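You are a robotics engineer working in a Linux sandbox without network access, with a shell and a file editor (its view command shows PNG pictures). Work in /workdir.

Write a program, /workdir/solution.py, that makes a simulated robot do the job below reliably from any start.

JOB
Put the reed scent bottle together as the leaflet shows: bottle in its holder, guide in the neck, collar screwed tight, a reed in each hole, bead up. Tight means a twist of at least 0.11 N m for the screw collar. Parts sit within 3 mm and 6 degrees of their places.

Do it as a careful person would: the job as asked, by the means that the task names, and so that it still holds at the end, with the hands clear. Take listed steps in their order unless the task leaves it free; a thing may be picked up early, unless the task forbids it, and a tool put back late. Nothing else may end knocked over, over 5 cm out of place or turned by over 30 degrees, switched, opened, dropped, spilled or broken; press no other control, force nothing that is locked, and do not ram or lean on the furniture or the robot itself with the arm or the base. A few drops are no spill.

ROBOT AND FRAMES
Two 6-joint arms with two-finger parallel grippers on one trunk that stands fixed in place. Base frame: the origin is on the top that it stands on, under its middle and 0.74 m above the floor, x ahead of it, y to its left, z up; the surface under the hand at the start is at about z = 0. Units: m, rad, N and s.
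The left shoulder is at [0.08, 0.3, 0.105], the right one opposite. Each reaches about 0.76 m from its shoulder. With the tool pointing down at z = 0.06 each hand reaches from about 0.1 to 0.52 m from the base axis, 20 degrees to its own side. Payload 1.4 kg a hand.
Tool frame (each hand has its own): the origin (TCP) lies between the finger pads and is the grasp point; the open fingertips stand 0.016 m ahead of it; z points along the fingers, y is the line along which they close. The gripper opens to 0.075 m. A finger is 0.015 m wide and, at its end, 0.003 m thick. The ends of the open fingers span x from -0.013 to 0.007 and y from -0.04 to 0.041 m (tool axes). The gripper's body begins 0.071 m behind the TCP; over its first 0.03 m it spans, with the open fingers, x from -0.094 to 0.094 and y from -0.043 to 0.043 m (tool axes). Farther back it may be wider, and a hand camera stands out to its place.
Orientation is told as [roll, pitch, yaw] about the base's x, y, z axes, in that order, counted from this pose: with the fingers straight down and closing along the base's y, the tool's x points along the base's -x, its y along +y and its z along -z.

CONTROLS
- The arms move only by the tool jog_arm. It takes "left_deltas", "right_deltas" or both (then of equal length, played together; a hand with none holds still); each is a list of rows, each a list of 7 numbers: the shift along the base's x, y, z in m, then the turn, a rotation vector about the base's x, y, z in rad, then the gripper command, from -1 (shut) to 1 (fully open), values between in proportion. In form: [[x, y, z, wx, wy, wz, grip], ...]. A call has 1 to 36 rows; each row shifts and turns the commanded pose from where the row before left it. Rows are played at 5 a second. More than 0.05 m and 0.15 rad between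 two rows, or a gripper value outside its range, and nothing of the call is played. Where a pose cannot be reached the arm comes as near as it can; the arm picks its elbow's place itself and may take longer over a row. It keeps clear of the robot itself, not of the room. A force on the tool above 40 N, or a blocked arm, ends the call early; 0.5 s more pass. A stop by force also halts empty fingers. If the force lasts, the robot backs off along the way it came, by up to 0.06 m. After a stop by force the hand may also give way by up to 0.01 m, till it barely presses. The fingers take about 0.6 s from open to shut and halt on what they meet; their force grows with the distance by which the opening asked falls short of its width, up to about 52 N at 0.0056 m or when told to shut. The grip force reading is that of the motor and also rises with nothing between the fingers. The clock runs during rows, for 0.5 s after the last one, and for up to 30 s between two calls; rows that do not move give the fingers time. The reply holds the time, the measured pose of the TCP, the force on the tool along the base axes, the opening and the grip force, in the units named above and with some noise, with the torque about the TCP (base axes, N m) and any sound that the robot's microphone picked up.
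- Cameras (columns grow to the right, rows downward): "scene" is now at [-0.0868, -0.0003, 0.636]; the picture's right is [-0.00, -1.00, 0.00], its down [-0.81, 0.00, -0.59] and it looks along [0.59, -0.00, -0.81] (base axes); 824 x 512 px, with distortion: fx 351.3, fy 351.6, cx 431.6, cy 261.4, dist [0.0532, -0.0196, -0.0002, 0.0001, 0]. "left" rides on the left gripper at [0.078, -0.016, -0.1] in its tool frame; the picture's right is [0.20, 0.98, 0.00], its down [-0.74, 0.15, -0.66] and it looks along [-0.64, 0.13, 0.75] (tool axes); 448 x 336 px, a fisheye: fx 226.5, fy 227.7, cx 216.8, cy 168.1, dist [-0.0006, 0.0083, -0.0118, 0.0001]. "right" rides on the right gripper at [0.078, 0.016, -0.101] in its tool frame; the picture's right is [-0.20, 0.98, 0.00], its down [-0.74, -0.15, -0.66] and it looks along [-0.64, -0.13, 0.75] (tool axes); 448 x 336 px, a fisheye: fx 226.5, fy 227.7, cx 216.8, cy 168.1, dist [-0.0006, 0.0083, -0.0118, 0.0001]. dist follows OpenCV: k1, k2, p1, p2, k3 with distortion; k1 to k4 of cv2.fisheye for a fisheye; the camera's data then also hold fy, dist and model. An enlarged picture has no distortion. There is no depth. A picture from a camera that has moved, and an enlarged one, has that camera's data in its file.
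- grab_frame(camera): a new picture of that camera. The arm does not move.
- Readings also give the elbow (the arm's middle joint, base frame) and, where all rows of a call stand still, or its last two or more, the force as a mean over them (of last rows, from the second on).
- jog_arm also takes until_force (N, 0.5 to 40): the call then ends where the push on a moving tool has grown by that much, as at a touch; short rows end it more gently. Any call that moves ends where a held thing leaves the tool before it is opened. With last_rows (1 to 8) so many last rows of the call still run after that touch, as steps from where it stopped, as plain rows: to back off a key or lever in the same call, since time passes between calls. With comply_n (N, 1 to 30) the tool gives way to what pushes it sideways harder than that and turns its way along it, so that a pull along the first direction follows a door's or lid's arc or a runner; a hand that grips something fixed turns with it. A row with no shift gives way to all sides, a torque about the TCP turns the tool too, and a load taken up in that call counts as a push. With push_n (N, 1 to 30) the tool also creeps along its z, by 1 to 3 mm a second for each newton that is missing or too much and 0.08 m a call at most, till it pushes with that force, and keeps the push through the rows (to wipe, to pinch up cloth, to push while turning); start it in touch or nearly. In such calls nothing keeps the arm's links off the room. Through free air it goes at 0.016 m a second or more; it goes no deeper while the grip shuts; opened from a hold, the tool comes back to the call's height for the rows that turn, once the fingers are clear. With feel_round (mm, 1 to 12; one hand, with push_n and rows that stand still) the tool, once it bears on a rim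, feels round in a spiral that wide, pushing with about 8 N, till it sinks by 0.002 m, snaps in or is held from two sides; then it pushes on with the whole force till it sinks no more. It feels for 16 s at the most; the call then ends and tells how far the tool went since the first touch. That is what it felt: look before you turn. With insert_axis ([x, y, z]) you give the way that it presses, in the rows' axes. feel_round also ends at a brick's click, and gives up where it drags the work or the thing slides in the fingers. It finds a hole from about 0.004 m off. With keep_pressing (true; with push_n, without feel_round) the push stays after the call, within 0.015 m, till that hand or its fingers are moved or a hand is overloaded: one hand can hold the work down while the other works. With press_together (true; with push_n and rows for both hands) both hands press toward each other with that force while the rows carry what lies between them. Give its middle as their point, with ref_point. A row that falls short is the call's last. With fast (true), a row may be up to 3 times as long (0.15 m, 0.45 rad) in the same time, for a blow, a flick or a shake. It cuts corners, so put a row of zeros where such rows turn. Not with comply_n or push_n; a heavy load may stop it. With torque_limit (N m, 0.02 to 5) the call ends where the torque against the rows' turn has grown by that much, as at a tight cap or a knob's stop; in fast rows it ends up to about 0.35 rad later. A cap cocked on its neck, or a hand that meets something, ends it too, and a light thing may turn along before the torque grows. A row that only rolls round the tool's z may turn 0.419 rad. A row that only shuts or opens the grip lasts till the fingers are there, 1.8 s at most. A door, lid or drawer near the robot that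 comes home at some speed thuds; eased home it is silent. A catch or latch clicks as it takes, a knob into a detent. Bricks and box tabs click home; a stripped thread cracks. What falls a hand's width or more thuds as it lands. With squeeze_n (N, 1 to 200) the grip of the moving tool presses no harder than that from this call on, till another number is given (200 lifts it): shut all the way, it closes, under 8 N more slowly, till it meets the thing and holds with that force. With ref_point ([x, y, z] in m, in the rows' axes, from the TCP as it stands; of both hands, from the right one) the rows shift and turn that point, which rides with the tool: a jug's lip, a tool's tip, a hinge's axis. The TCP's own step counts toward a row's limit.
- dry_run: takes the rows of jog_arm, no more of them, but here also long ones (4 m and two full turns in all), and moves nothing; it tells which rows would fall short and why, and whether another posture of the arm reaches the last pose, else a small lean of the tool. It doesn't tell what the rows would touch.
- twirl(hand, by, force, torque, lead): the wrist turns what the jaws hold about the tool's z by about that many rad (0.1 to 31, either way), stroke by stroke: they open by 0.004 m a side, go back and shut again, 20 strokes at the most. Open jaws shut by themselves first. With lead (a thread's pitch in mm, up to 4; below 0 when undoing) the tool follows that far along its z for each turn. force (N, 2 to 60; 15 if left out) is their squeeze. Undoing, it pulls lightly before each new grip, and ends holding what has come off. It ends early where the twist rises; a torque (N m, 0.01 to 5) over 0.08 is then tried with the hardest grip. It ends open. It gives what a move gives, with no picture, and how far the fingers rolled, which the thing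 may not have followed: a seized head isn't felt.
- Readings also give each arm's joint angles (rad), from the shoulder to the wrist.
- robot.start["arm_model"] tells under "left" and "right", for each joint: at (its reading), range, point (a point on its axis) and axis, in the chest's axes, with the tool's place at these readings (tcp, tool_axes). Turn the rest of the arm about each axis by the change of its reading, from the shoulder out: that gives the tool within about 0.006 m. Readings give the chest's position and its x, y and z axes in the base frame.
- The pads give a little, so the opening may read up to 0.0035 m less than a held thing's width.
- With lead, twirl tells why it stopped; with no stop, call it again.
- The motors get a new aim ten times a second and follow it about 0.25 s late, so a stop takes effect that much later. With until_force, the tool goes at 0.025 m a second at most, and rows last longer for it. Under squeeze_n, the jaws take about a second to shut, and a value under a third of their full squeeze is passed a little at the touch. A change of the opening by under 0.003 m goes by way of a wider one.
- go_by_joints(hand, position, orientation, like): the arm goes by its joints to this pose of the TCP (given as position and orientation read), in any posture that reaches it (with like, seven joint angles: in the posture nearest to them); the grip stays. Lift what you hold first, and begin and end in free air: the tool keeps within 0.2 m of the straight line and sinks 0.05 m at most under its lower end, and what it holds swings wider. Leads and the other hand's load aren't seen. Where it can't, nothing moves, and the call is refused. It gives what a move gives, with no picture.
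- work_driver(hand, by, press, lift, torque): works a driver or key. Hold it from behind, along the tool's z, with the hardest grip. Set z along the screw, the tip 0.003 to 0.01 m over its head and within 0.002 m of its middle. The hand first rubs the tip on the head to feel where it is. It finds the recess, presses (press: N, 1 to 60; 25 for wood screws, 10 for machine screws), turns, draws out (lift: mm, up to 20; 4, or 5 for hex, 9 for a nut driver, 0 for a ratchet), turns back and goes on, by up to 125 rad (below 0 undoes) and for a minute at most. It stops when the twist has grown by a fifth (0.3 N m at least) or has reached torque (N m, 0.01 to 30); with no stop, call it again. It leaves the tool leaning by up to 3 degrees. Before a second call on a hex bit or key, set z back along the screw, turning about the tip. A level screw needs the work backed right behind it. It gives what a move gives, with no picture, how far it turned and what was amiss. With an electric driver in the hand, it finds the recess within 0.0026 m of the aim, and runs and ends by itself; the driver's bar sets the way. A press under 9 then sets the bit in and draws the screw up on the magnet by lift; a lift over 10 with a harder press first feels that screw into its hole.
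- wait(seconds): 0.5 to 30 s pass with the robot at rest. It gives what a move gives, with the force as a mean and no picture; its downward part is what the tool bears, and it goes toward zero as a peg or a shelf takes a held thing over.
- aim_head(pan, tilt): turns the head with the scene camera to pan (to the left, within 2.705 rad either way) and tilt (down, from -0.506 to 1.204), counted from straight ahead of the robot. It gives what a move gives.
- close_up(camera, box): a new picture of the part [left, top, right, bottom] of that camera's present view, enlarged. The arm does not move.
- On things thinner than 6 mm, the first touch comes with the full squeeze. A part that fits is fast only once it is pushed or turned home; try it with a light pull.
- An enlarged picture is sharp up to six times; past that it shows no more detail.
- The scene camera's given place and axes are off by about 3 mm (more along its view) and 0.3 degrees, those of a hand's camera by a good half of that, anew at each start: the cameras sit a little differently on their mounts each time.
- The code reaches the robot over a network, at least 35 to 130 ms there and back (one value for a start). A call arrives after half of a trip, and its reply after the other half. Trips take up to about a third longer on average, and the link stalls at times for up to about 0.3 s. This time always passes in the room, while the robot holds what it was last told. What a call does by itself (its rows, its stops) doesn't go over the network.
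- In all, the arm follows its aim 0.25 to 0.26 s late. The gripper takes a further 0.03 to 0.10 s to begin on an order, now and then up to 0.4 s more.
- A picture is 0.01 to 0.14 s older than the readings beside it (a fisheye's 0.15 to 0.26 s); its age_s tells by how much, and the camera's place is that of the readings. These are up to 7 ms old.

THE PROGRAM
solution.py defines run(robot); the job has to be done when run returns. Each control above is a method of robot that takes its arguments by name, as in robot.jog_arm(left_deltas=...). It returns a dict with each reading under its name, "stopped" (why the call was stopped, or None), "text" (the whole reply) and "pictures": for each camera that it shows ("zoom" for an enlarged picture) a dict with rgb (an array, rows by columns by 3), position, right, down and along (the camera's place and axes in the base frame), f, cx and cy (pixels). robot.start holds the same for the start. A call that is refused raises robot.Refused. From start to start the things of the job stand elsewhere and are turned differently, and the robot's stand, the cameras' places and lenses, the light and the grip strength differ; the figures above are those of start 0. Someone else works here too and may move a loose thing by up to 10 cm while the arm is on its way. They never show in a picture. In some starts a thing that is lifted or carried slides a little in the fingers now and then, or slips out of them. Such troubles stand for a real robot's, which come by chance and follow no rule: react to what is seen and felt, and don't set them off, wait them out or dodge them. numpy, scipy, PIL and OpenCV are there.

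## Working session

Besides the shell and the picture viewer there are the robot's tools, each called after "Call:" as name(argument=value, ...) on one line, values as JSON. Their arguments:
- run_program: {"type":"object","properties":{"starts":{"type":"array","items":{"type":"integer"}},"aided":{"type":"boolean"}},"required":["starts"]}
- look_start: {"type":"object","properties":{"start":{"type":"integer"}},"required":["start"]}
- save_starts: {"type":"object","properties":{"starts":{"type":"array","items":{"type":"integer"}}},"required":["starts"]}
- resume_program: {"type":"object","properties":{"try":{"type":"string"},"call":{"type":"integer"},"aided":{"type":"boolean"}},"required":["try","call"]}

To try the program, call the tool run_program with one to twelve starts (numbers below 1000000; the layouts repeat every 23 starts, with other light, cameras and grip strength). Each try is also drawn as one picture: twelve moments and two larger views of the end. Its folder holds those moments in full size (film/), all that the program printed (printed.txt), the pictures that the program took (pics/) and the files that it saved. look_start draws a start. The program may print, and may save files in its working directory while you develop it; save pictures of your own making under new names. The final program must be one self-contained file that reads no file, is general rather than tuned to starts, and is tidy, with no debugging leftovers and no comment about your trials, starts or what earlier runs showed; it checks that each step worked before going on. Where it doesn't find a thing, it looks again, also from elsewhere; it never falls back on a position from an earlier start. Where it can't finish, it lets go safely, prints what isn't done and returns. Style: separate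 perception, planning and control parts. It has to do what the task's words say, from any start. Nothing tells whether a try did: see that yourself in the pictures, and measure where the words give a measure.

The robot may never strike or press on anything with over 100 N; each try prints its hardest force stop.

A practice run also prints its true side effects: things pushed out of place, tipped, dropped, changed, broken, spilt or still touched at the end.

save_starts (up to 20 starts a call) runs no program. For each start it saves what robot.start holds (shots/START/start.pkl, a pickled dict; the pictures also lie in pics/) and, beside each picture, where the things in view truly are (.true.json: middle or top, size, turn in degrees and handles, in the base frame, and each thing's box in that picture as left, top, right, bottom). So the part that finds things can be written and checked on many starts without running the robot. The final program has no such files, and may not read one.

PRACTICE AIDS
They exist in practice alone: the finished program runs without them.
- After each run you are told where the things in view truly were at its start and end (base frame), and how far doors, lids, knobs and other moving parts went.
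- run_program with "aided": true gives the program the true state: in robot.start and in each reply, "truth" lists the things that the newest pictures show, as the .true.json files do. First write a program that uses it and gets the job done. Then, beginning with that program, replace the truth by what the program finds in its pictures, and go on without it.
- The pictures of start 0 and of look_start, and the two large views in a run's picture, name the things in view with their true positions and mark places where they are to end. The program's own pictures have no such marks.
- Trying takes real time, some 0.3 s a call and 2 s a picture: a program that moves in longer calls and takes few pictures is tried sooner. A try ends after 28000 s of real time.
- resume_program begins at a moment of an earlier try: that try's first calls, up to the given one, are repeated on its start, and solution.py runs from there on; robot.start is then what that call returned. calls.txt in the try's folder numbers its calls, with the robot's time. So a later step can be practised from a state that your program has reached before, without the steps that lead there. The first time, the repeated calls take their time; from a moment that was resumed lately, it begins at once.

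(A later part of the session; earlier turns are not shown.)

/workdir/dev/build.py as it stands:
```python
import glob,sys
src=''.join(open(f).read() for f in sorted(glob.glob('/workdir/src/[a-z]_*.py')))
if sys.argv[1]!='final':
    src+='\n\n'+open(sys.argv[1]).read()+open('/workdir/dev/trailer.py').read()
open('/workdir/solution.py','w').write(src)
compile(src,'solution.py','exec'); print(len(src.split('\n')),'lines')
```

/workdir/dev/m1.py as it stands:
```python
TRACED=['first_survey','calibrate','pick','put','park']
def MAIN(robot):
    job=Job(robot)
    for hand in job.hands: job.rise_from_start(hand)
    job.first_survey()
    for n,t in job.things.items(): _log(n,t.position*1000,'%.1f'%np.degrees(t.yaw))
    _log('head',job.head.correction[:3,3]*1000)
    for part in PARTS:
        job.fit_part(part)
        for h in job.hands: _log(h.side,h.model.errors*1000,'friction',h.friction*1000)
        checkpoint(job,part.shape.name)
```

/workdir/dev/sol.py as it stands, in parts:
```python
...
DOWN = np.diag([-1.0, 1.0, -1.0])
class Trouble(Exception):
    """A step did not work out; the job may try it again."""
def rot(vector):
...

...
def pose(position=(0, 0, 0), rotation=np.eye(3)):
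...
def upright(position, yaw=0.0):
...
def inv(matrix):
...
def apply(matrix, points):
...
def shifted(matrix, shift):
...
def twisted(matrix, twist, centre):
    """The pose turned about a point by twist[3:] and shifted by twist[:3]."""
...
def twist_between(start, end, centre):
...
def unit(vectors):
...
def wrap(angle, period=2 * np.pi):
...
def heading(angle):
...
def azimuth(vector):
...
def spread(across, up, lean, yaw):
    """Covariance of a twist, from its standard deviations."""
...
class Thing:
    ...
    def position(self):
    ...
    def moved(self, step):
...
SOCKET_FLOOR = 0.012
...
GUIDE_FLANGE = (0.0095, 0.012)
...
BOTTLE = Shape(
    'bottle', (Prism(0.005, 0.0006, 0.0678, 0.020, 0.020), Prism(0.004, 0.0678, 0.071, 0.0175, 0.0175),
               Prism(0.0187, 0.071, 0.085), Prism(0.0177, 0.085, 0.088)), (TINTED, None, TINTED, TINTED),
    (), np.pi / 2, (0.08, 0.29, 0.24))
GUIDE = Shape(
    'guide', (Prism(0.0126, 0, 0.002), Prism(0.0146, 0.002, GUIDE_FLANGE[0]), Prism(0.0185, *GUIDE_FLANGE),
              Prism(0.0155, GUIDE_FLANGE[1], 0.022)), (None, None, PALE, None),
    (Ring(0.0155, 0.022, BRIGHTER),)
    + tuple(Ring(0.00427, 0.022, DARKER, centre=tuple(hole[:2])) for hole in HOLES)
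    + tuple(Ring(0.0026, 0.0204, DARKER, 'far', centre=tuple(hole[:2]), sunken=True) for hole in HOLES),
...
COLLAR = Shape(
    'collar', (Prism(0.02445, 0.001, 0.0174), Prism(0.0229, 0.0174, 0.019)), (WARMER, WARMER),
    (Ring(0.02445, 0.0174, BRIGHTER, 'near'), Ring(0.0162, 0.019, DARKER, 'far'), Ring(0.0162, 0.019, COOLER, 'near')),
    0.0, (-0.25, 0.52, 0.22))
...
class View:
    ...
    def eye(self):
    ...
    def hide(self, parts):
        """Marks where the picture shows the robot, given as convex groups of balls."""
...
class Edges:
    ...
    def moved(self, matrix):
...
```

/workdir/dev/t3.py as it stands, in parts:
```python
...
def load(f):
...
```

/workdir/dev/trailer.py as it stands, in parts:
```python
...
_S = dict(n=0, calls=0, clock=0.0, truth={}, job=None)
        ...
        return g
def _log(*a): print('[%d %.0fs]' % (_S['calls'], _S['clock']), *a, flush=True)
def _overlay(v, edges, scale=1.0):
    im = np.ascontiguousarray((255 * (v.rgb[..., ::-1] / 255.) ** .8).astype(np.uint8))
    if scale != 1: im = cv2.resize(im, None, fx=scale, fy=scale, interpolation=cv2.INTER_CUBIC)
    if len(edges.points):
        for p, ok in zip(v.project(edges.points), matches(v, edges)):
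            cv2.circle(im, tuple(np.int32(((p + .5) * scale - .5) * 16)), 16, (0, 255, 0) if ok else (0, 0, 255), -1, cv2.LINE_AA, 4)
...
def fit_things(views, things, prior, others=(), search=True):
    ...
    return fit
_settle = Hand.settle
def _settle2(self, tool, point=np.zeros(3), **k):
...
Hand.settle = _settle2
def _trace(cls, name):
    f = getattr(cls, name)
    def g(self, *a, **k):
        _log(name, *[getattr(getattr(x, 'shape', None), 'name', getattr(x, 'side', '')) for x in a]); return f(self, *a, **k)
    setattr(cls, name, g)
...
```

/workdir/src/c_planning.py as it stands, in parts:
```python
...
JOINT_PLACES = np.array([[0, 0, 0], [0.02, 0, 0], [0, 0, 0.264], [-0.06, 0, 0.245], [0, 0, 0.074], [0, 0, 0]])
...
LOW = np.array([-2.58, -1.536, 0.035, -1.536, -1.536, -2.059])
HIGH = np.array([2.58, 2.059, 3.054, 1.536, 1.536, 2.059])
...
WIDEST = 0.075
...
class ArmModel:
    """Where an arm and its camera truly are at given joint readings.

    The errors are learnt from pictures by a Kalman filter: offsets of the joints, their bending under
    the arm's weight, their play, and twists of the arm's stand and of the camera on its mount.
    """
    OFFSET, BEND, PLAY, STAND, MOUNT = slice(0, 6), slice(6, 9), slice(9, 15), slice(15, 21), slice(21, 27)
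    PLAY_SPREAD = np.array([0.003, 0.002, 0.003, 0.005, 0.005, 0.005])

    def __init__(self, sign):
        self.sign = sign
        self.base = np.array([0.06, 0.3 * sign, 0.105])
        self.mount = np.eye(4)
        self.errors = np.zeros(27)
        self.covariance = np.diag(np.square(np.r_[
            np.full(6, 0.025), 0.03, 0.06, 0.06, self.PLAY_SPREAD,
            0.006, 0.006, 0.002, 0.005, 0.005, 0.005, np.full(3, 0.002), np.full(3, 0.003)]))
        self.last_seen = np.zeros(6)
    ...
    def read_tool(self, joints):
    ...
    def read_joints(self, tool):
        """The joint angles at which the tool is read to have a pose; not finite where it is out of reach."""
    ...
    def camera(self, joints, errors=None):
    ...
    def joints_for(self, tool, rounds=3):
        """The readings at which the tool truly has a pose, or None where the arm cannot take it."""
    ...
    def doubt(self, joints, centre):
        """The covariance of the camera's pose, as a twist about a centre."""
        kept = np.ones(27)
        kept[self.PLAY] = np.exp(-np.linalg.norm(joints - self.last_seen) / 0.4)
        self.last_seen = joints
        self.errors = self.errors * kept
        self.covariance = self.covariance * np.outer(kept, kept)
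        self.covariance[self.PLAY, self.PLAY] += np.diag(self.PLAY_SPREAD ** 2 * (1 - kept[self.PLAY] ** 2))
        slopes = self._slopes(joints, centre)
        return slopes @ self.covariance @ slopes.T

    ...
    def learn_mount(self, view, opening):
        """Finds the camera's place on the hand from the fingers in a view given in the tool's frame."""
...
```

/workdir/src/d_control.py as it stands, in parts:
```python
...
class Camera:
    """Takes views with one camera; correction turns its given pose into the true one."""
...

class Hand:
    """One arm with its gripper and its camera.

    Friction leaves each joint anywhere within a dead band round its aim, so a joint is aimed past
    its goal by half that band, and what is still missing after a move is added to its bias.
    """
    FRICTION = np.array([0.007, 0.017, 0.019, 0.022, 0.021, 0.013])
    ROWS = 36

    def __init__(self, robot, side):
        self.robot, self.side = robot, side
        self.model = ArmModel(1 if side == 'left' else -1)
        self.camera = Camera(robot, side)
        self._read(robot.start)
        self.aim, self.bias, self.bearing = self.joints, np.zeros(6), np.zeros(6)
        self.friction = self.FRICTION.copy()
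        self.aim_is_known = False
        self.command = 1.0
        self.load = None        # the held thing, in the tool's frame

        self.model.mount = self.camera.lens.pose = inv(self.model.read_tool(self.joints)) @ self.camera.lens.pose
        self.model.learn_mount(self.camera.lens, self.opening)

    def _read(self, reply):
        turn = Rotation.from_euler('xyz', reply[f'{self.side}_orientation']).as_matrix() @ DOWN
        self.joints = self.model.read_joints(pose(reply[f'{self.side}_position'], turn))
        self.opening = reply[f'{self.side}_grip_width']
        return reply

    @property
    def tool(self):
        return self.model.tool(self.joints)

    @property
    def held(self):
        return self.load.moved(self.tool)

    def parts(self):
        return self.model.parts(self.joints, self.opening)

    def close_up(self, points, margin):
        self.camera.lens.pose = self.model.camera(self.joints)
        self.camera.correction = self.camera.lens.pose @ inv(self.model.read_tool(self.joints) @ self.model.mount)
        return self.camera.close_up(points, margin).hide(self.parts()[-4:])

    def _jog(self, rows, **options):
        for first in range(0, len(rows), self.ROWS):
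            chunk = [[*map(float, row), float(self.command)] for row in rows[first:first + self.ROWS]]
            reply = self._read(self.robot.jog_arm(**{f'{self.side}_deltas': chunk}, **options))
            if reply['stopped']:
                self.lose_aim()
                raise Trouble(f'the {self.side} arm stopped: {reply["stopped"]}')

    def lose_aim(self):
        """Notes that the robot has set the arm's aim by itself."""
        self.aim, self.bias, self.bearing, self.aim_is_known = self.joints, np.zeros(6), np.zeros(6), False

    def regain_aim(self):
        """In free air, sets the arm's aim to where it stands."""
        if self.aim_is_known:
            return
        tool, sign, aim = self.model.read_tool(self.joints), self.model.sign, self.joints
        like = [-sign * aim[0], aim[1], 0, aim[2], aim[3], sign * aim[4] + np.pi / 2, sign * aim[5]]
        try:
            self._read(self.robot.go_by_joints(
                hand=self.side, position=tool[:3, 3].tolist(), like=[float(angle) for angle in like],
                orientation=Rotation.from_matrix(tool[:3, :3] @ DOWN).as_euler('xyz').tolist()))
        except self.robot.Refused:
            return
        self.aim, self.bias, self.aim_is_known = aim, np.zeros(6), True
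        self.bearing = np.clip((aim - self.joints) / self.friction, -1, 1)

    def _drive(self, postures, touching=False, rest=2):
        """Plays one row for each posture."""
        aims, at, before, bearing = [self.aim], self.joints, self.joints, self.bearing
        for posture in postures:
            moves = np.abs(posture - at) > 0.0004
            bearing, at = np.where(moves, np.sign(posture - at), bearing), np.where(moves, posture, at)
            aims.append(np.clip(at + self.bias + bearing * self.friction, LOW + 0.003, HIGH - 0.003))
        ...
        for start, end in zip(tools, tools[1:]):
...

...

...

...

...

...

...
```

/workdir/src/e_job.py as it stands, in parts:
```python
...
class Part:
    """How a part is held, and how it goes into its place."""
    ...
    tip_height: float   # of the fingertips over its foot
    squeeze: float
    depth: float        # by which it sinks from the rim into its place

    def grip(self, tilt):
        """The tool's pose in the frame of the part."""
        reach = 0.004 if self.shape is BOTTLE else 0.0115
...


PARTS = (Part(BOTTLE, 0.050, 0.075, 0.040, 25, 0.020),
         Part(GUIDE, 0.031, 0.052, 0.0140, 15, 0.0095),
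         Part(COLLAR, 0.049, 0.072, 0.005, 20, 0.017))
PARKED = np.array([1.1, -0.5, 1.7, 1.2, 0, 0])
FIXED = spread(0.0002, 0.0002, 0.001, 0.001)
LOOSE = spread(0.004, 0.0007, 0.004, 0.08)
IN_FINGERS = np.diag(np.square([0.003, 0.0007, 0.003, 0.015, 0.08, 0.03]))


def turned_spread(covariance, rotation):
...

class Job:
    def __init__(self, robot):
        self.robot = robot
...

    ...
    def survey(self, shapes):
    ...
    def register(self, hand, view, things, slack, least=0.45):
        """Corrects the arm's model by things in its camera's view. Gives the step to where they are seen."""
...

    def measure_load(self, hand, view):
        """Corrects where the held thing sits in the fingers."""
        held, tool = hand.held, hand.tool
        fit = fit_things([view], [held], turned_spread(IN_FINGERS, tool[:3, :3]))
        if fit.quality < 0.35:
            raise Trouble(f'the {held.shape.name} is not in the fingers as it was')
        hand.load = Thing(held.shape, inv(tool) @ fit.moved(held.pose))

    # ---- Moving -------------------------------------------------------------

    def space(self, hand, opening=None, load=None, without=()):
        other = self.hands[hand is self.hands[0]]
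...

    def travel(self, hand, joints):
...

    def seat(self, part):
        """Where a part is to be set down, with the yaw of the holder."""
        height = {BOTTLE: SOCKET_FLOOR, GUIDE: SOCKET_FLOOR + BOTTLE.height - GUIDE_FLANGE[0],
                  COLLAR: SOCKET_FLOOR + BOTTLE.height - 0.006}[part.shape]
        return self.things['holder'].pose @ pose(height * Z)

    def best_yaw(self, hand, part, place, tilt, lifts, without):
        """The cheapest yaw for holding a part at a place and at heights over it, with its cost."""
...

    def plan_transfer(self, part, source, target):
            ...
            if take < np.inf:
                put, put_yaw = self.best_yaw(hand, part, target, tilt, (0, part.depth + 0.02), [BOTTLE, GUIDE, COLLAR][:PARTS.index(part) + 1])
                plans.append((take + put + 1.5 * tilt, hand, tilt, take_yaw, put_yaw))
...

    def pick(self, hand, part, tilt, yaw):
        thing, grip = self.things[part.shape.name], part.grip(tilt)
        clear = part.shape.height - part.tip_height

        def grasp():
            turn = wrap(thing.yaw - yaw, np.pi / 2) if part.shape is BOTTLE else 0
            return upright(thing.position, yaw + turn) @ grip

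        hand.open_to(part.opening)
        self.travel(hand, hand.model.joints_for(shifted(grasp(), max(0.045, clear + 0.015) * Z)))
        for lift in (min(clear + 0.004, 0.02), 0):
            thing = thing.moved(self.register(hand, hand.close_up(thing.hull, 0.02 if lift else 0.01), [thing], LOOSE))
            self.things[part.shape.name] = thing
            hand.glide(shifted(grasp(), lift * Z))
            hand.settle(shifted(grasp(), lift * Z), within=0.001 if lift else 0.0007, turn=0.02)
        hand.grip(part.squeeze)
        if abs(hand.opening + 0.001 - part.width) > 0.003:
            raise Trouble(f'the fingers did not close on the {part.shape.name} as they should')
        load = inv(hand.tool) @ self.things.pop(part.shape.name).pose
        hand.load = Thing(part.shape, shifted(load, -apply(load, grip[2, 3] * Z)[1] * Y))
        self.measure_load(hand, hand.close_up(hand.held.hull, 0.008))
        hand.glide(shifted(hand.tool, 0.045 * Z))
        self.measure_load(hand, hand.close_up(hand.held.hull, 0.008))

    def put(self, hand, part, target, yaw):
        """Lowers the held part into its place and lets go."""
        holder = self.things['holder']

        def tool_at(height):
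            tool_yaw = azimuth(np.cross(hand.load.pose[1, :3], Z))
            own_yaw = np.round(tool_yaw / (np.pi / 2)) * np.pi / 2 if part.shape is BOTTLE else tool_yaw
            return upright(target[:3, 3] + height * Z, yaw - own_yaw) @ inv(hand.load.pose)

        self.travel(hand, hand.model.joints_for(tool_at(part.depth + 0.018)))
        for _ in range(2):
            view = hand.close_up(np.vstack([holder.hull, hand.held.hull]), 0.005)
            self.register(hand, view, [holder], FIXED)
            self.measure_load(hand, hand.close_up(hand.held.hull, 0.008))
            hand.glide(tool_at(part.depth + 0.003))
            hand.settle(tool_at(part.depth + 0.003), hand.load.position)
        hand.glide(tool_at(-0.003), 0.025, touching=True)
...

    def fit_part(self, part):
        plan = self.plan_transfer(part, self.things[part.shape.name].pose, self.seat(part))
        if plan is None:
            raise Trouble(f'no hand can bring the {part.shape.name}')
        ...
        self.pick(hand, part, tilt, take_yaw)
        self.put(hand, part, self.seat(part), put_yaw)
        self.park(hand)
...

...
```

View /tmp/m.png

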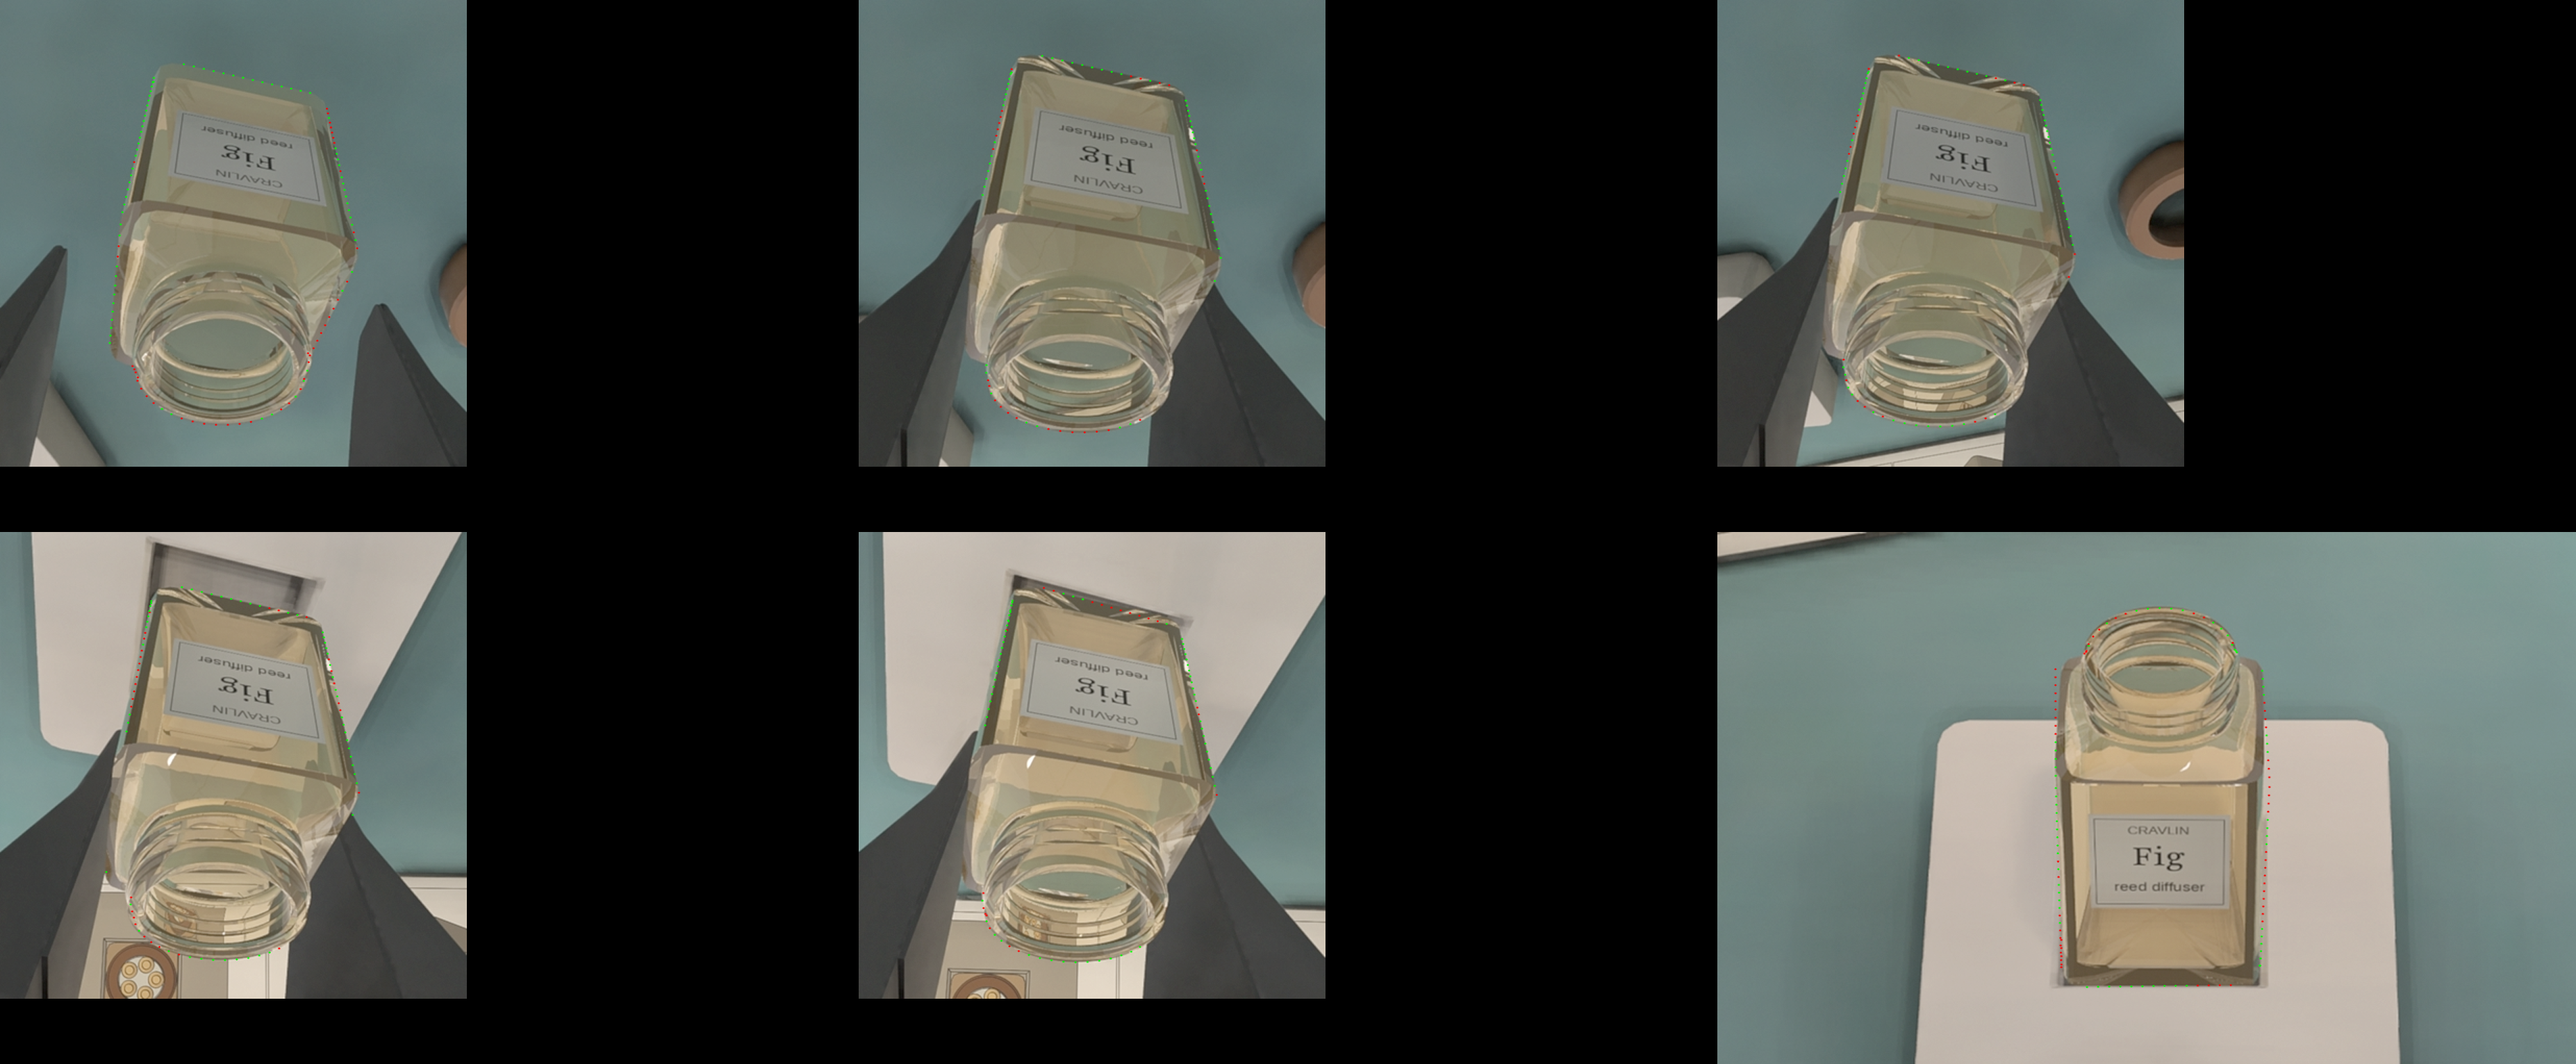

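```bash
cd /workdir && python3 - <<'E'
s=open('src/d_control.py').read()
i=s.index("class Hand:")
s=s[:i]+'''class Hand:
    """One arm with its gripper and its camera.

    Friction holds each joint anywhere within a band round its aim. A moving joint is therefore aimed
    past its goal by half that band, and afterwards at the band's middle, where it stays put while
    other joints move. Every move scatters the joints that take part, so fine moves use few of them.
    """
    FRICTION = np.array([0.006, 0.017, 0.016, 0.022, 0.021, 0.012])
    SCATTER = 0.002
    SHOULDER = np.eye(6)[1]
    ROWS = 36

    def __init__(self, robot, side):
        self.robot, self.side = robot, side
        self.model = ArmModel(1 if side == 'left' else -1)
        self.camera = Camera(robot, side)
        self._read(robot.start)
        self.aim, self.aim_is_known = self.joints, False
        self.bias, self.friction = np.zeros(6), self.FRICTION.copy()
        self.stuck = np.zeros(6)    # how many times in a row each joint has not followed
        self.command = 1.0
        self.load = None            # the held thing, in the tool's frame

        self.model.mount = self.camera.lens.pose = inv(self.model.read_tool(self.joints)) @ self.camera.lens.pose
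        self.model.learn_mount(self.camera.lens, self.opening)

    def _read(self, reply):
        turn = Rotation.from_euler('xyz', reply[f'{self.side}_orientation']).as_matrix() @ DOWN
        self.joints = self.model.read_joints(pose(reply[f'{self.side}_position'], turn))
        self.opening = reply[f'{self.side}_grip_width']
        return reply

    @property
    def tool(self):
        return self.model.tool(self.joints)

    @property
    def held(self):
        return self.load.moved(self.tool)

    def parts(self):
        return self.model.parts(self.joints, self.opening)

    def close_up(self, points, margin):
        self.camera.lens.pose = self.model.camera(self.joints)
        self.camera.correction = self.camera.lens.pose @ inv(self.model.read_tool(self.joints) @ self.model.mount)
        return self.camera.close_up(points, margin).hide(self.parts()[-4:])

    def _jog(self, rows, **options):
        for first in range(0, len(rows), self.ROWS):
            chunk = [[*map(float, row), float(self.command)] for row in rows[first:first + self.ROWS]]
            reply = self._read(self.robot.jog_arm(**{f'{self.side}_deltas': chunk}, **options))
            if reply['stopped']:
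                self.lose_aim()
                raise Trouble(f'the {self.side} arm stopped: {reply["stopped"]}')

    def lose_aim(self):
        """Notes that the robot has set the arm's aim by itself."""
        self.aim, self.aim_is_known = self.joints + self.bias, False

    def regain_aim(self):
        """In free air, sets the arm's aim to where it stands."""
        if self.aim_is_known:
            return
        tool, sign, aim = self.model.read_tool(self.joints), self.model.sign, self.joints
        like = [-sign * aim[0], aim[1], 0, aim[2], aim[3], sign * aim[4] + np.pi / 2, sign * aim[5]]
        try:
            self._read(self.robot.go_by_joints(
                hand=self.side, position=tool[:3, 3].tolist(), like=[float(angle) for angle in like],
                orientation=Rotation.from_matrix(tool[:3, :3] @ DOWN).as_euler('xyz').tolist()))
        except self.robot.Refused:
            return
        self.aim, self.aim_is_known = aim, True

    def _aim_at(self, aims):
        aims = np.clip(aims, LOW + 0.003, HIGH - 0.003)
        tools, rows = self.model.read_tool(np.vstack([self.aim, aims])), []
        for start, end in zip(tools, tools[1:]):
            twist = twist_between(start, end, start[:3, 3])
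            count = 1 + int(max(np.linalg.norm(twist[:3]) / 0.048, np.linalg.norm(twist[3:]) / 0.145))
            rows += [twist / count] * count
        self.aim = aims[-1]
        self._jog(rows)

    def _drive(self, postures, touching=False, rest=2):
        """Plays one row for each posture. Moves in free air also teach the joints' bias and friction."""
        aims, at, before, bearing = [], self.joints, self.joints, np.zeros(6)
        for posture in postures:
            moves = np.abs(posture - at) > 0.001
            bearing, at = np.where(moves, np.sign(posture - at), bearing), np.where(moves, posture, at)
            aims.append(np.where(bearing, at + self.bias + bearing * (self.friction + 0.002 * self.stuck), self.aim))
        self._aim_at(aims + aims[-1:] * rest + [np.where(bearing, at + self.bias, self.aim)])
        if not touching and self.aim_is_known:
            stuck = (self.joints - before) * bearing < 0.25 * np.minimum(np.abs(at - before), 0.01)
            miss = np.clip(at - self.joints, -0.008, 0.008) * np.abs(bearing) * (self.stuck == 0)
            self.stuck = np.where(bearing, stuck * np.minimum(self.stuck + 1, 4), self.stuck)
            self.bias = self.bias + 0.25 * miss
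            self.friction = np.clip(self.friction + 0.15 * miss * bearing, 0.4 * self.FRICTION, 1.8 * self.FRICTION)

    def follow(self, way, speed=0.16, touching=False, rest=2):
        """Moves through a list of postures, starting and ending gently."""
        way = np.array([self.joints, *way])
        places = self.model.read_tool(way)[:, :3, 3]
        lengths = np.maximum(np.linalg.norm(np.diff(places, axis=0), axis=1), 0.3 * np.abs(np.diff(way, axis=0)).max(1))
        along = np.r_[0, np.cumsum(lengths + 1e-9)]
        time = np.linspace(0, 1, 3 + int(6 * along[-1] / speed))[1:]
        share = time - 0.7 * np.sin(2 * np.pi * time) / (2 * np.pi) * np.abs(2 * time - 1)
        self._drive(np.array([np.interp(share * along[-1], along, angles) for angles in way.T]).T, touching, rest)

    def line(self, tool):
        """The postures that take the tool straight to a pose."""
        start = self.tool
        twist = twist_between(start, tool, start[:3, 3])
        count = 1 + int(max(np.linalg.norm(twist[:3]) / 0.012, np.linalg.norm(twist[3:]) / 0.08))
        way = [self.model.joints_for(twisted(start, twist * k / count, start[:3, 3])) for k in range(1, count + 1)]
        if any(posture is None for posture in way):
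            raise Trouble(f'the {self.side} arm cannot reach that far')
        return way

    def glide(self, tool, speed=0.06, touching=False):
        self.follow(self.line(tool), speed, touching)

    def dipped(self, joints, point, height):
        """The posture at which the shoulder alone has brought a point of the tool's frame to a height."""
        for _ in range(3):
            place = apply(self.model.tool(joints), point)
            lever = (place - self.model.base) @ heading(joints[0]) - JOINT_PLACES[1, 0]
            joints = joints + (place[2] - height) / lever * self.SHOULDER
        return joints

    def dip(self, point, height, speed=0.025):
        """Lowers or lifts a point of the tool's frame to a height by the shoulder alone."""
        self.follow([self.dipped(self.joints, point, height)], speed, touching=True)

    def line_up(self, tool, point, tolerance, hover=0.0, tries=8):
        """Nudges the arm till the tool has a pose, or hovers so that a dip will give it that pose.

        The tolerance is a twist about a point of the tool's frame. Tells whether any nudge was needed.
        """
        height = apply(tool, point)[2]

        def miss_at(joints):
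            there = self.model.tool(self.dipped(joints, point, height) if hover else joints)
            miss = twist_between(there, tool, apply(there, point))
            miss[2] = height + hover - apply(self.model.tool(joints), point)[2]
            return miss / tolerance

        def cost(step):
            return np.square(miss - slopes @ step).sum() + np.square(self.SCATTER * slopes[:, step != 0]).sum()

        for count in range(tries):
            miss = miss_at(self.joints)
            if np.abs(miss).max() < 1:
                return count > 0
            slopes = np.array([miss - miss_at(self.joints + step) for step in 1e-4 * np.eye(6)]).T / 1e-4
            steps = [chosen * np.linalg.lstsq(slopes * chosen, miss, rcond=None)[0]
                     for chosen in map(np.array, itertools.product((1, 0), repeat=6)) if chosen.any()]
            self._drive(np.linspace(self.joints, self.joints + min(steps, key=cost), 3)[1:], rest=1)
        return True

    def open_to(self, opening):
        self.command = np.clip(2 * opening / WIDEST - 1, -1, 1)
        self._jog([np.zeros(6)])

    def grip(self, force):
        self.command = -1.0
        self._jog([np.zeros(6)] * 2, squeeze_n=force)
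'''
open('src/d_control.py','w').write(s)

s=open('src/c_planning.py').read()
s=s.replace("""        kept[self.PLAY] = np.exp(-np.linalg.norm(joints - self.last_seen) / 0.4)
""","""        moves = np.abs(joints - self.last_seen)
        kept[self.PLAY] = np.exp(-np.linalg.norm(moves) / 0.4 - np.minimum(moves * self.UNLOADED / 0.02, 0.7))
""")
s=s.replace("""    PLAY_SPREAD = np.array([0.003, 0.002, 0.003, 0.005, 0.005, 0.005])
""","""    PLAY_SPREAD = np.array([0.003, 0.002, 0.003, 0.005, 0.005, 0.005])
    UNLOADED = np.array([1, 0, 0, 0, 1, 1])     # joints whose play the arm's weight does not take up
""")
open('src/c_planning.py','w').write(s)

s=open('src/e_job.py').read()
s=s.replace('''    squeeze: float
    depth: float        # by which it sinks from the rim into its place
''','''    squeeze: float
    seat: float         # height of its foot once it is set in place
    rim: float          # how far over its seat the close fit begins
    clear: float        # how far over its seat it is clear of what is there
''')
s=s.replace('''PARTS = (Part(BOTTLE, 0.050, 0.075, 0.040, 25, 0.020),
         Part(GUIDE, 0.031, 0.052, 0.0140, 15, 0.0095),
         Part(COLLAR, 0.049, 0.072, 0.005, 20, 0.017))''','''NECK_TOP = SOCKET_FLOOR + BOTTLE.height
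PARTS = (Part(BOTTLE, 0.050, 0.075, 0.040, 45, SOCKET_FLOOR, 0.018, 0.020),
         Part(GUIDE, 0.031, 0.052, 0.014, 20, NECK_TOP - GUIDE_FLANGE[0], 0.008, 0.0095),
         Part(COLLAR, 0.049, 0.072, 0.005, 25, NECK_TOP - 0.006, 0.0075, 0.0185))''')
s=s.replace('''IN_FINGERS = np.diag(np.square([0.003, 0.0007, 0.003, 0.015, 0.08, 0.03]))
''','''AS_GRIPPED = np.diag(np.square([0.0004, 0.0003, 0.0004, 0.005, 0.006, 0.008]))
SLID = np.diag(np.square([0.004, 0.0003, 0.004, 0.005, 0.1, 0.008]))
''')
i=s.index("    def measure_load"); j=s.index("    # ---- Moving")
s=s[:i]+'''    def measure_load(self, hand, view):
        """Corrects where the held thing sits in the fingers."""
        held, tool = hand.held, hand.tool
        firm, slid = (fit_things([view], [held], turned_spread(prior, tool[:3, :3]), search=prior is SLID)
                      for prior in (AS_GRIPPED, SLID))
        fit = slid if slid.found > 1.15 * firm.found + 2 else firm
        if fit.quality < 0.35:
            raise Trouble(f'the {held.shape.name} is not in the fingers as it was')
        hand.load = between_pads(Thing(held.shape, inv(tool) @ fit.moved(held.pose)))

'''+s[j:]
s=s.replace('''class Job:
''','''def between_pads(load):
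    """A held thing, in the tool's frame, as the flat pads centre and square it."""
    up = unit(load.pose[:3, 2] * [1, 0, 1])
    square = np.c_[np.cross(Y, up), Y, up]
    yaw = azimuth(square.T @ load.pose[:3, 0])
    if load.shape is BOTTLE:
        yaw -= wrap(yaw, np.pi / 2)
    grasp = -load.position @ load.pose[:3, 2]
    return Thing(load.shape, pose(apply(load.pose, grasp * Z) * [1, 0, 1] - grasp * up, square @ rot(yaw * Z)))


class Job:
''')
i=s.index("    def seat(self"); j=s.index("    def best_yaw")
s=s[:i]+'''    def seat(self, part):
        """Where a part is to be set down, with the yaw of the holder."""
        return self.things['holder'].pose @ pose(part.seat * Z)

'''+s[j:]
s=s.replace("(0, part.depth + 0.02)","(0, part.clear + 0.02)")
i=s.index("    def pick(self"); j=s.index("    def fit_part")
s=s[:i]+'''    def pick(self, hand, part, tilt, yaw):
        thing, grip = self.things[part.shape.name], part.grip(tilt)
        clear = part.shape.height - part.tip_height

        def grasp():
            turn = wrap(thing.yaw - yaw, np.pi / 2) if part.shape is BOTTLE else 0
            return upright(thing.position, yaw + turn) @ grip

        hand.open_to(part.opening)
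        self.travel(hand, hand.model.joints_for(shifted(grasp(), max(0.045, clear + 0.015) * Z)))
        for lift in (min(clear + 0.004, 0.02), 0):
            thing = thing.moved(self.register(hand, hand.close_up(thing.hull, 0.02 if lift else 0.01), [thing], LOOSE))
            self.things[part.shape.name] = thing
            hand.glide(shifted(grasp(), lift * Z))
        hand.line_up(grasp(), np.zeros(3), [0.0013, 0.0013, 0.0008, 0.025, 0.025, 0.03])
        hand.grip(part.squeeze)
        if abs(hand.opening + 0.001 - part.width) > 0.003:
            raise Trouble(f'the fingers did not close on the {part.shape.name} as they should')
        hand.load = between_pads(self.things.pop(part.shape.name).moved(inv(hand.tool)))
        hand.glide(shifted(hand.tool, 0.045 * Z))
        self.measure_load(hand, hand.close_up(hand.held.hull, 0.008))

    def look_at_holder(self, hand):
        """Measures the holder and the load in one view. Gives the holder as seen."""
        holder = self.things['holder']
        view = hand.close_up(np.vstack([holder.hull, hand.held.hull]), 0.005)
        holder = holder.moved(self.register(hand, view, [holder], STANDING))
        self.measure_load(hand, view)
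        return holder

    def put(self, hand, part, yaw):
        """Lowers the held part into its place and lets go."""
        holder = self.things['holder']

        def tool_at(lift):
            own_yaw = azimuth(np.cross(hand.load.pose[1, :3], Z))
            turn = wrap(holder.yaw - yaw, np.pi / 2) if part.shape is BOTTLE else 0
            return upright(apply(holder.pose, (part.seat + lift) * Z), yaw + turn - own_yaw) @ inv(hand.load.pose)

        def lift():
            return apply(inv(holder.pose), hand.held.position)[2] - part.seat

        self.travel(hand, hand.model.joints_for(tool_at(part.clear + 0.018)))
        holder = self.look_at_holder(hand)
        hand.glide(tool_at(part.rim + 0.005))
        tolerance = [0.0006, 0.0006, 0.0016, 0.015, 0.015, 0.015 if part.shape is BOTTLE else 0.2]
        for _ in range(4):
            holder = self.look_at_holder(hand)
            if not hand.line_up(tool_at(part.rim), hand.load.position, tolerance, hover=0.005):
                break
        hand.dip(hand.load.position, holder.position[2] + part.seat + part.rim - 0.004)
        print('dipped to', apply(inv(holder.pose), hand.held.position) * 1000, lift() * 1000)
        hand.glide(tool_at(-0.003), 0.025, touching=True)
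        print('sunk to', apply(inv(holder.pose), hand.held.position) * 1000, lift() * 1000)
        holder = self.look_at_holder(hand)
        print('seen at', apply(inv(holder.pose), hand.held.position) * 1000, lift() * 1000)
        self.things[part.shape.name], hand.load = hand.held.moved(self.things['holder'].pose @ inv(holder.pose)), None
        hand.open_to(part.width + 0.016)
        hand.glide(shifted(hand.tool, (part.shape.height - part.tip_height + 0.012) * Z))

'''+s[j:]
s=s.replace("self.put(hand, part, self.seat(part), put_yaw)","self.put(hand, part, put_yaw)")
s=s.replace("LOOSE = spread","STANDING = spread(0.001, 0.0002, 0.001, 0.01)\nLOOSE = spread")
s=s.replace('''    def fit_part(self, part):
''','''    def fit_part(self, part):
        self.survey([part.shape])
''')
open('src/e_job.py','w').write(s)

s=open('dev/trailer.py').read()
i=s.index("_settle = Hand.settle"); j=s.index("def _trace")
s=s[:i]+'''_line_up = Hand.line_up
def _line_up2(self, tool, point, tolerance, hover=0.0, **k):
    def m():
        T = self.model.tool(self.dipped(self.joints, point, apply(tool, point)[2]) if hover else self.joints); return twist_between(T, tool, apply(T, point)) * 1000
    c = _S['calls']; m0 = m(); r = _line_up(self, tool, point, tolerance, hover, **k)
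    _log('  line_up', _S['calls'] - c, 'calls', m0, '->', m()); return r
Hand.line_up = _line_up2
_drive = Hand._drive
def _drive2(self, postures, touching=False, rest=2):
    q0 = self.joints; _drive(self, postures, touching, rest)
    with open('moves.txt', 'a') as f: print(_S['calls'], self.side, int(touching), len(postures), 'want', (postures[-1] - q0) * 1000, 'miss', (postures[-1] - self.joints) * 1000, 'bias', self.bias * 1000, 'fr', self.friction * 1000, 'F', _S['last'][self.side + '_ft_force'], file=f)
Hand._drive = _drive2
'''+s[j:]
s=s.replace("def _log(*a): print('[%d %.0fs]' % (_S['calls'], _S['clock']), *a, flush=True)","def _log(*a):\n    with open('log.txt', 'a') as f: print('[%d %.0fs]' % (_S['calls'], _S['clock']), *a, file=f)\nimport builtins\ndef print(*a, **k):\n    builtins.print(*a, **k)\n    if 'file' not in k: _log(*a)")
open('dev/trailer.py','w').write(s)
E
python3 dev/build.py dev/m1.py
```

```text
1540 lines
```

Call:
run_program(starts=[0,1,2,3], aided=true)

```text
start 0: the program ran to its end; ended at 236 s after 142 calls; force stops 0; side effects: none; picture: runs/014_start0/film.png
truly, at the start (base frame, m): diffuser bottle middle [0.229, 0.178, 0.044], turned -113.0 degrees; reed guide middle [0.339, 0.388, 0.011], turned 103.0 degrees; diffuser reed middle [0.319, -0.163, 0.089], turned -80.0 degrees; diffuser reed middle [0.325, -0.196, 0.089], turned -80.0 degrees; diffuser reed middle [0.334, -0.228, 0.089], turned -65.0 degrees; diffuser reed middle [0.336, -0.263, 0.089], turned -80.0 degrees; diffuser reed middle [0.342, -0.297, 0.089], turned -80.0 degrees; screw collar middle [0.292, 0.271, 0.01], turned 110.0 degrees; reed rack middle [0.332, -0.229, 0.022], turned -80.0 degrees; leaflet middle [0.591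, 0.157, 0.133], turned -77.0 degrees; bottle holder middle [0.35, 0.02, 0.016], turned -90.0 degrees
truly, at the end (base frame, m): diffuser bottle middle [0.35, 0.02, 0.056], turned -90.0 degrees; reed guide middle [0.349, 0.02, 0.102], turned 33.0 degrees; diffuser reed middle [0.319, -0.163, 0.089], turned -80.0 degrees; diffuser reed middle [0.325, -0.196, 0.089], turned -80.0 degrees; diffuser reed middle [0.334, -0.228, 0.089], turned -65.0 degrees; diffuser reed middle [0.336, -0.263, 0.089], turned -80.0 degrees; diffuser reed middle [0.342, -0.297, 0.089], turned -80.0 degrees; screw collar middle [0.35, 0.02, 0.104], turned 67.0 degrees; reed rack middle [0.332, -0.229, 0.022], turned -80.0 degrees
bottle left 0.15 5.87796965398805 6.282172441249432
dipped to [ 0.9 -0.3 25.8] 13.783621862145289
sunk to [ 1.1  0.3 12.6] 0.6142142821775869
seen at [ 0.9  0.2 13.2] 1.245302398531288
guide left 0.3 0.436600179151864 5.4967742778519835
dipped to [ 0.9  0.2 92.8] 2.3368534710421636
sunk to [ 0.2  0.4 91.1] 0.5588830138778117
seen at [ 0.6  0.9 91.2] 0.7004559553426826
collar left 0.3 -0.01891573725050173 5.4967742778519835
dipped to [ 0.1  0.4 99.8] 5.759301339611916
sunk to [ 0.3 -0.3 94.4] 0.41805724366883457
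seen at [ 0.8  0.  94.8] 0.7501145460243747

start 1: the program ran to its end; ended at 192 s after 100 calls; force stops 0; side effects: none; picture: runs/014_start1/film.png
truly, at the start (base frame, m): diffuser bottle middle [0.231, 0.047, 0.044], turned -166.0 degrees; reed guide middle [0.144, -0.116, 0.011], turned 161.0 degrees; diffuser reed middle [0.213, -0.319, 0.089], turned -55.0 degrees; diffuser reed middle [0.233, -0.347, 0.089], turned -55.0 degrees; diffuser reed middle [0.252, -0.375, 0.089], turned -55.0 degrees; diffuser reed middle [0.272, -0.403, 0.089], turned -55.0 degrees; diffuser reed middle [0.291, -0.431, 0.089], turned -55.0 degrees; screw collar middle [0.24, 0.18, 0.01], turned 15.0 degrees; reed rack middle [0.253, -0.373, 0.022], turned -55.0 degrees; leaflet middle [0.516, -0.096, 0.133], turned -81.0 degrees
truly, at the end (base frame, m): diffuser bottle middle [0.3, -0.18, 0.056], turned 89.0 degrees; reed guide middle [0.3, -0.18, 0.102], turned 122.0 degrees; diffuser reed middle [0.213, -0.319, 0.089], turned -55.0 degrees; diffuser reed middle [0.233, -0.347, 0.089], turned -55.0 degrees; diffuser reed middle [0.252, -0.375, 0.089], turned -55.0 degrees; diffuser reed middle [0.272, -0.403, 0.089], turned -55.0 degrees; diffuser reed middle [0.291, -0.431, 0.089], turned -55.0 degrees; screw collar middle [0.3, -0.18, 0.104], turned -26.0 degrees; reed rack middle [0.253, -0.373, 0.022], turned -55.0 degrees; bottle holder middle [0.3, -0.18, 0.016], turned -90.0 degrees
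bottle right 0.15 1.809508074362953 6.283441532392331
dipped to [-0.3 -0.2 26.9] 14.919172286043242
sunk to [ 0.2 -0.1 11.4] -0.5643665243067857
seen at [-0.  -0.4 12. ] 0.027106373885968024
guide right 0.15 1.1951111248144168 6.807040307990629
dipped to [-1.3 -0.1 94.5] 3.9612370822939837
sunk to [ 0.1  0.2 90.4] -0.08895919159546128
seen at [ 0.5  0.5 90.9] 0.40842461339710145
collar right 0.3 1.2372576876294081 6.807040307990629
dipped to [ 0.1  0.2 97.2] 3.2084382255508777
sunk to [-0.6  0.3 94.7] 0.6837307732574516
seen at [-0.9  0.4 94.9] 0.9258928246910353

start 2: the program ran to its end; ended at 200 s after 110 calls; force stops 0; side effects: none; picture: runs/014_start2/film.png
truly, at the start (base frame, m): diffuser bottle middle [0.084, -0.116, 0.044], turned -43.0 degrees; reed guide middle [0.25, 0.068, 0.011], turned 178.0 degrees; diffuser reed middle [0.328, -0.302, 0.089], turned -88.0 degrees; diffuser reed middle [0.329, -0.336, 0.089], turned -88.0 degrees; diffuser reed middle [0.33, -0.37, 0.089], turned -88.0 degrees; diffuser reed middle [0.331, -0.404, 0.089], turned -88.0 degrees; diffuser reed middle [0.332, -0.438, 0.089], turned -88.0 degrees; screw collar middle [0.179, 0.137, 0.01], turned 29.0 degrees; reed rack middle [0.332, -0.369, 0.022], turned -88.0 degrees; leaflet middle [0.495, -0.175, 0.133], turned -88.0 degrees; bottle holder middle [0.2, -0.18, 0.016], turned -90.0 degrees
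truly, at the end (base frame, m): diffuser bottle middle [0.199, -0.18, 0.056], turned -90.0 degrees; reed guide middle [0.199, -0.181, 0.102], turned 165.0 degrees; diffuser reed middle [0.328, -0.302, 0.089], turned -88.0 degrees; diffuser reed middle [0.329, -0.336, 0.089], turned -88.0 degrees; diffuser reed middle [0.33, -0.37, 0.089], turned -88.0 degrees; diffuser reed middle [0.331, -0.404, 0.089], turned -88.0 degrees; diffuser reed middle [0.332, -0.438, 0.089], turned -88.0 degrees; screw collar middle [0.199, -0.18, 0.104], turned -1.0 degrees; reed rack middle [0.332, -0.369, 0.022], turned -88.0 degrees; bottle holder middle [0.2, -0.18, 0.016], turned -90.0 degrees
bottle right 0.0 0.8292521525987009 0.0004780991786779154
dipped to [-0.3  0.1 27.9] 15.863450098739525
sunk to [-0.3 -0.5 11.5] -0.5256792837604434
seen at [-0.5  0.2 11.6] -0.3647180378403628
guide right 0.3 1.0188025638009548 0.7858762625761258
dipped to [-0.1  1.  93.2] 2.703921817076682
sunk to [ 0.   0.3 91.1] 0.6414997350321916
seen at [ 0.2  0.3 91.1] 0.6213144266275922
collar right 0.3 1.3038594236110506 0.7858762625761258
dipped to [ 0.5  0.4 96.1] 2.1479125137705695
sunk to [ 0.  -0.3 94.4] 0.383786263583194
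seen at [-0.   0.1 94.3] 0.28756395264499524

start 3: the program ran to its end; ended at 162 s after 86 calls; force stops 0; side effects: none; picture: runs/014_start3/film.png
truly, at the start (base frame, m): diffuser bottle middle [0.126, -0.015, 0.044], turned 75.0 degrees; reed guide middle [0.081, -0.085, 0.011], turned -20.0 degrees; diffuser reed middle [0.168, -0.278, 0.089], turned -38.0 degrees; diffuser reed middle [0.184, -0.307, 0.089], turned -61.0 degrees; diffuser reed middle [0.201, -0.335, 0.089], turned -61.0 degrees; diffuser reed middle [0.217, -0.366, 0.089], turned -61.0 degrees; diffuser reed middle [0.235, -0.396, 0.089], turned -60.0 degrees; screw collar middle [0.196, 0.129, 0.01], turned 146.0 degrees; reed rack middle [0.201, -0.335, 0.022], turned -61.0 degrees; bottle holder middle [0.25, -0.13, 0.016], turned -90.0 degrees; leaflet middle [0.452, -0.06, 0.133], turned -82.0 degrees
truly, at the end (base frame, m): diffuser bottle middle [0.25, -0.13, 0.056], turned 0.0 degrees; diffuser reed middle [0.168, -0.278, 0.089], turned -38.0 degrees; diffuser reed middle [0.184, -0.307, 0.089], turned -61.0 degrees; diffuser reed middle [0.201, -0.335, 0.089], turned -61.0 degrees; diffuser reed middle [0.217, -0.366, 0.089], turned -61.0 degrees; diffuser reed middle [0.235, -0.396, 0.089], turned -60.0 degrees; screw collar middle [0.227, 0.171, 0.01], turned 148.0 degrees; bottle holder middle [0.25, -0.13, 0.016], turned -90.0 degrees; leaflet middle [0.452, -0.06, 0.133], turned -82.0 degrees
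bottle right 0.0 1.3238699604844109 6.28313166328969
dipped to [ 0.4  0.4 28.2] 16.163934729948057
sunk to [ 0.   0.4 12.2] 0.15999910335428094
seen at [-0.5  0.7 12.2] 0.18320470146309178
guide right 0.15 1.057703330966515 7.068529826687138
dipped to [-0.5  0.1 95.6] 5.0554412764889785
sunk to [-0.1 -0.3 90.8] 0.33595208202390203
seen at [ 0.3 -0.4 90.9] 0.4184534237413884
collar right 0.15 1.2628862212221152 7.068529826687138
Traceback (most recent call last):
  File "solution.py", line 1537, in run
    try: MAIN(robot)
         ~~~~^^^^^^^
  File "solution.py", line 1448, in MAIN
    job.fit_part(part)
    ~~~~~~~~~~~~^^^^^^
  File "solution.py", line 1423, in fit_part
    self.pick(hand, part, tilt, take_yaw)
    ~~~~~~~~~^^^^^^^^^^^^^^^^^^^^^^^^^^^^
  File "solution.py", line 1510, in g
    _log(name, *[getattr(getattr(x, 'shape', None), 'name', getattr(x, 'side', '')) for x in a]); return f(self, *a, **k)
                                                                                                         ~^^^^^^^^^^^^^^^
  File "solution.py", line 1365, in pick
    thing = thing.moved(self.register(hand, hand.close_up(thing.hull, 0.02 if lift else 0.01), [thing], LOOSE))
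                        ~~~~~~~~~~~~~^^^^^^^^^^^^^^^^^^^^^^^^^^^^^^^^^^^^^^^^^^^^^^^^^^^^^^^^^^^^^^^^^^^^^^^^^
  File "solution.py", line 1260, in register
    raise Trouble(f'the {hand.side} camera does not show the {things[0].shape.name} where it was')
<run_path>.Trouble: the right camera does not show the collar where it was
```

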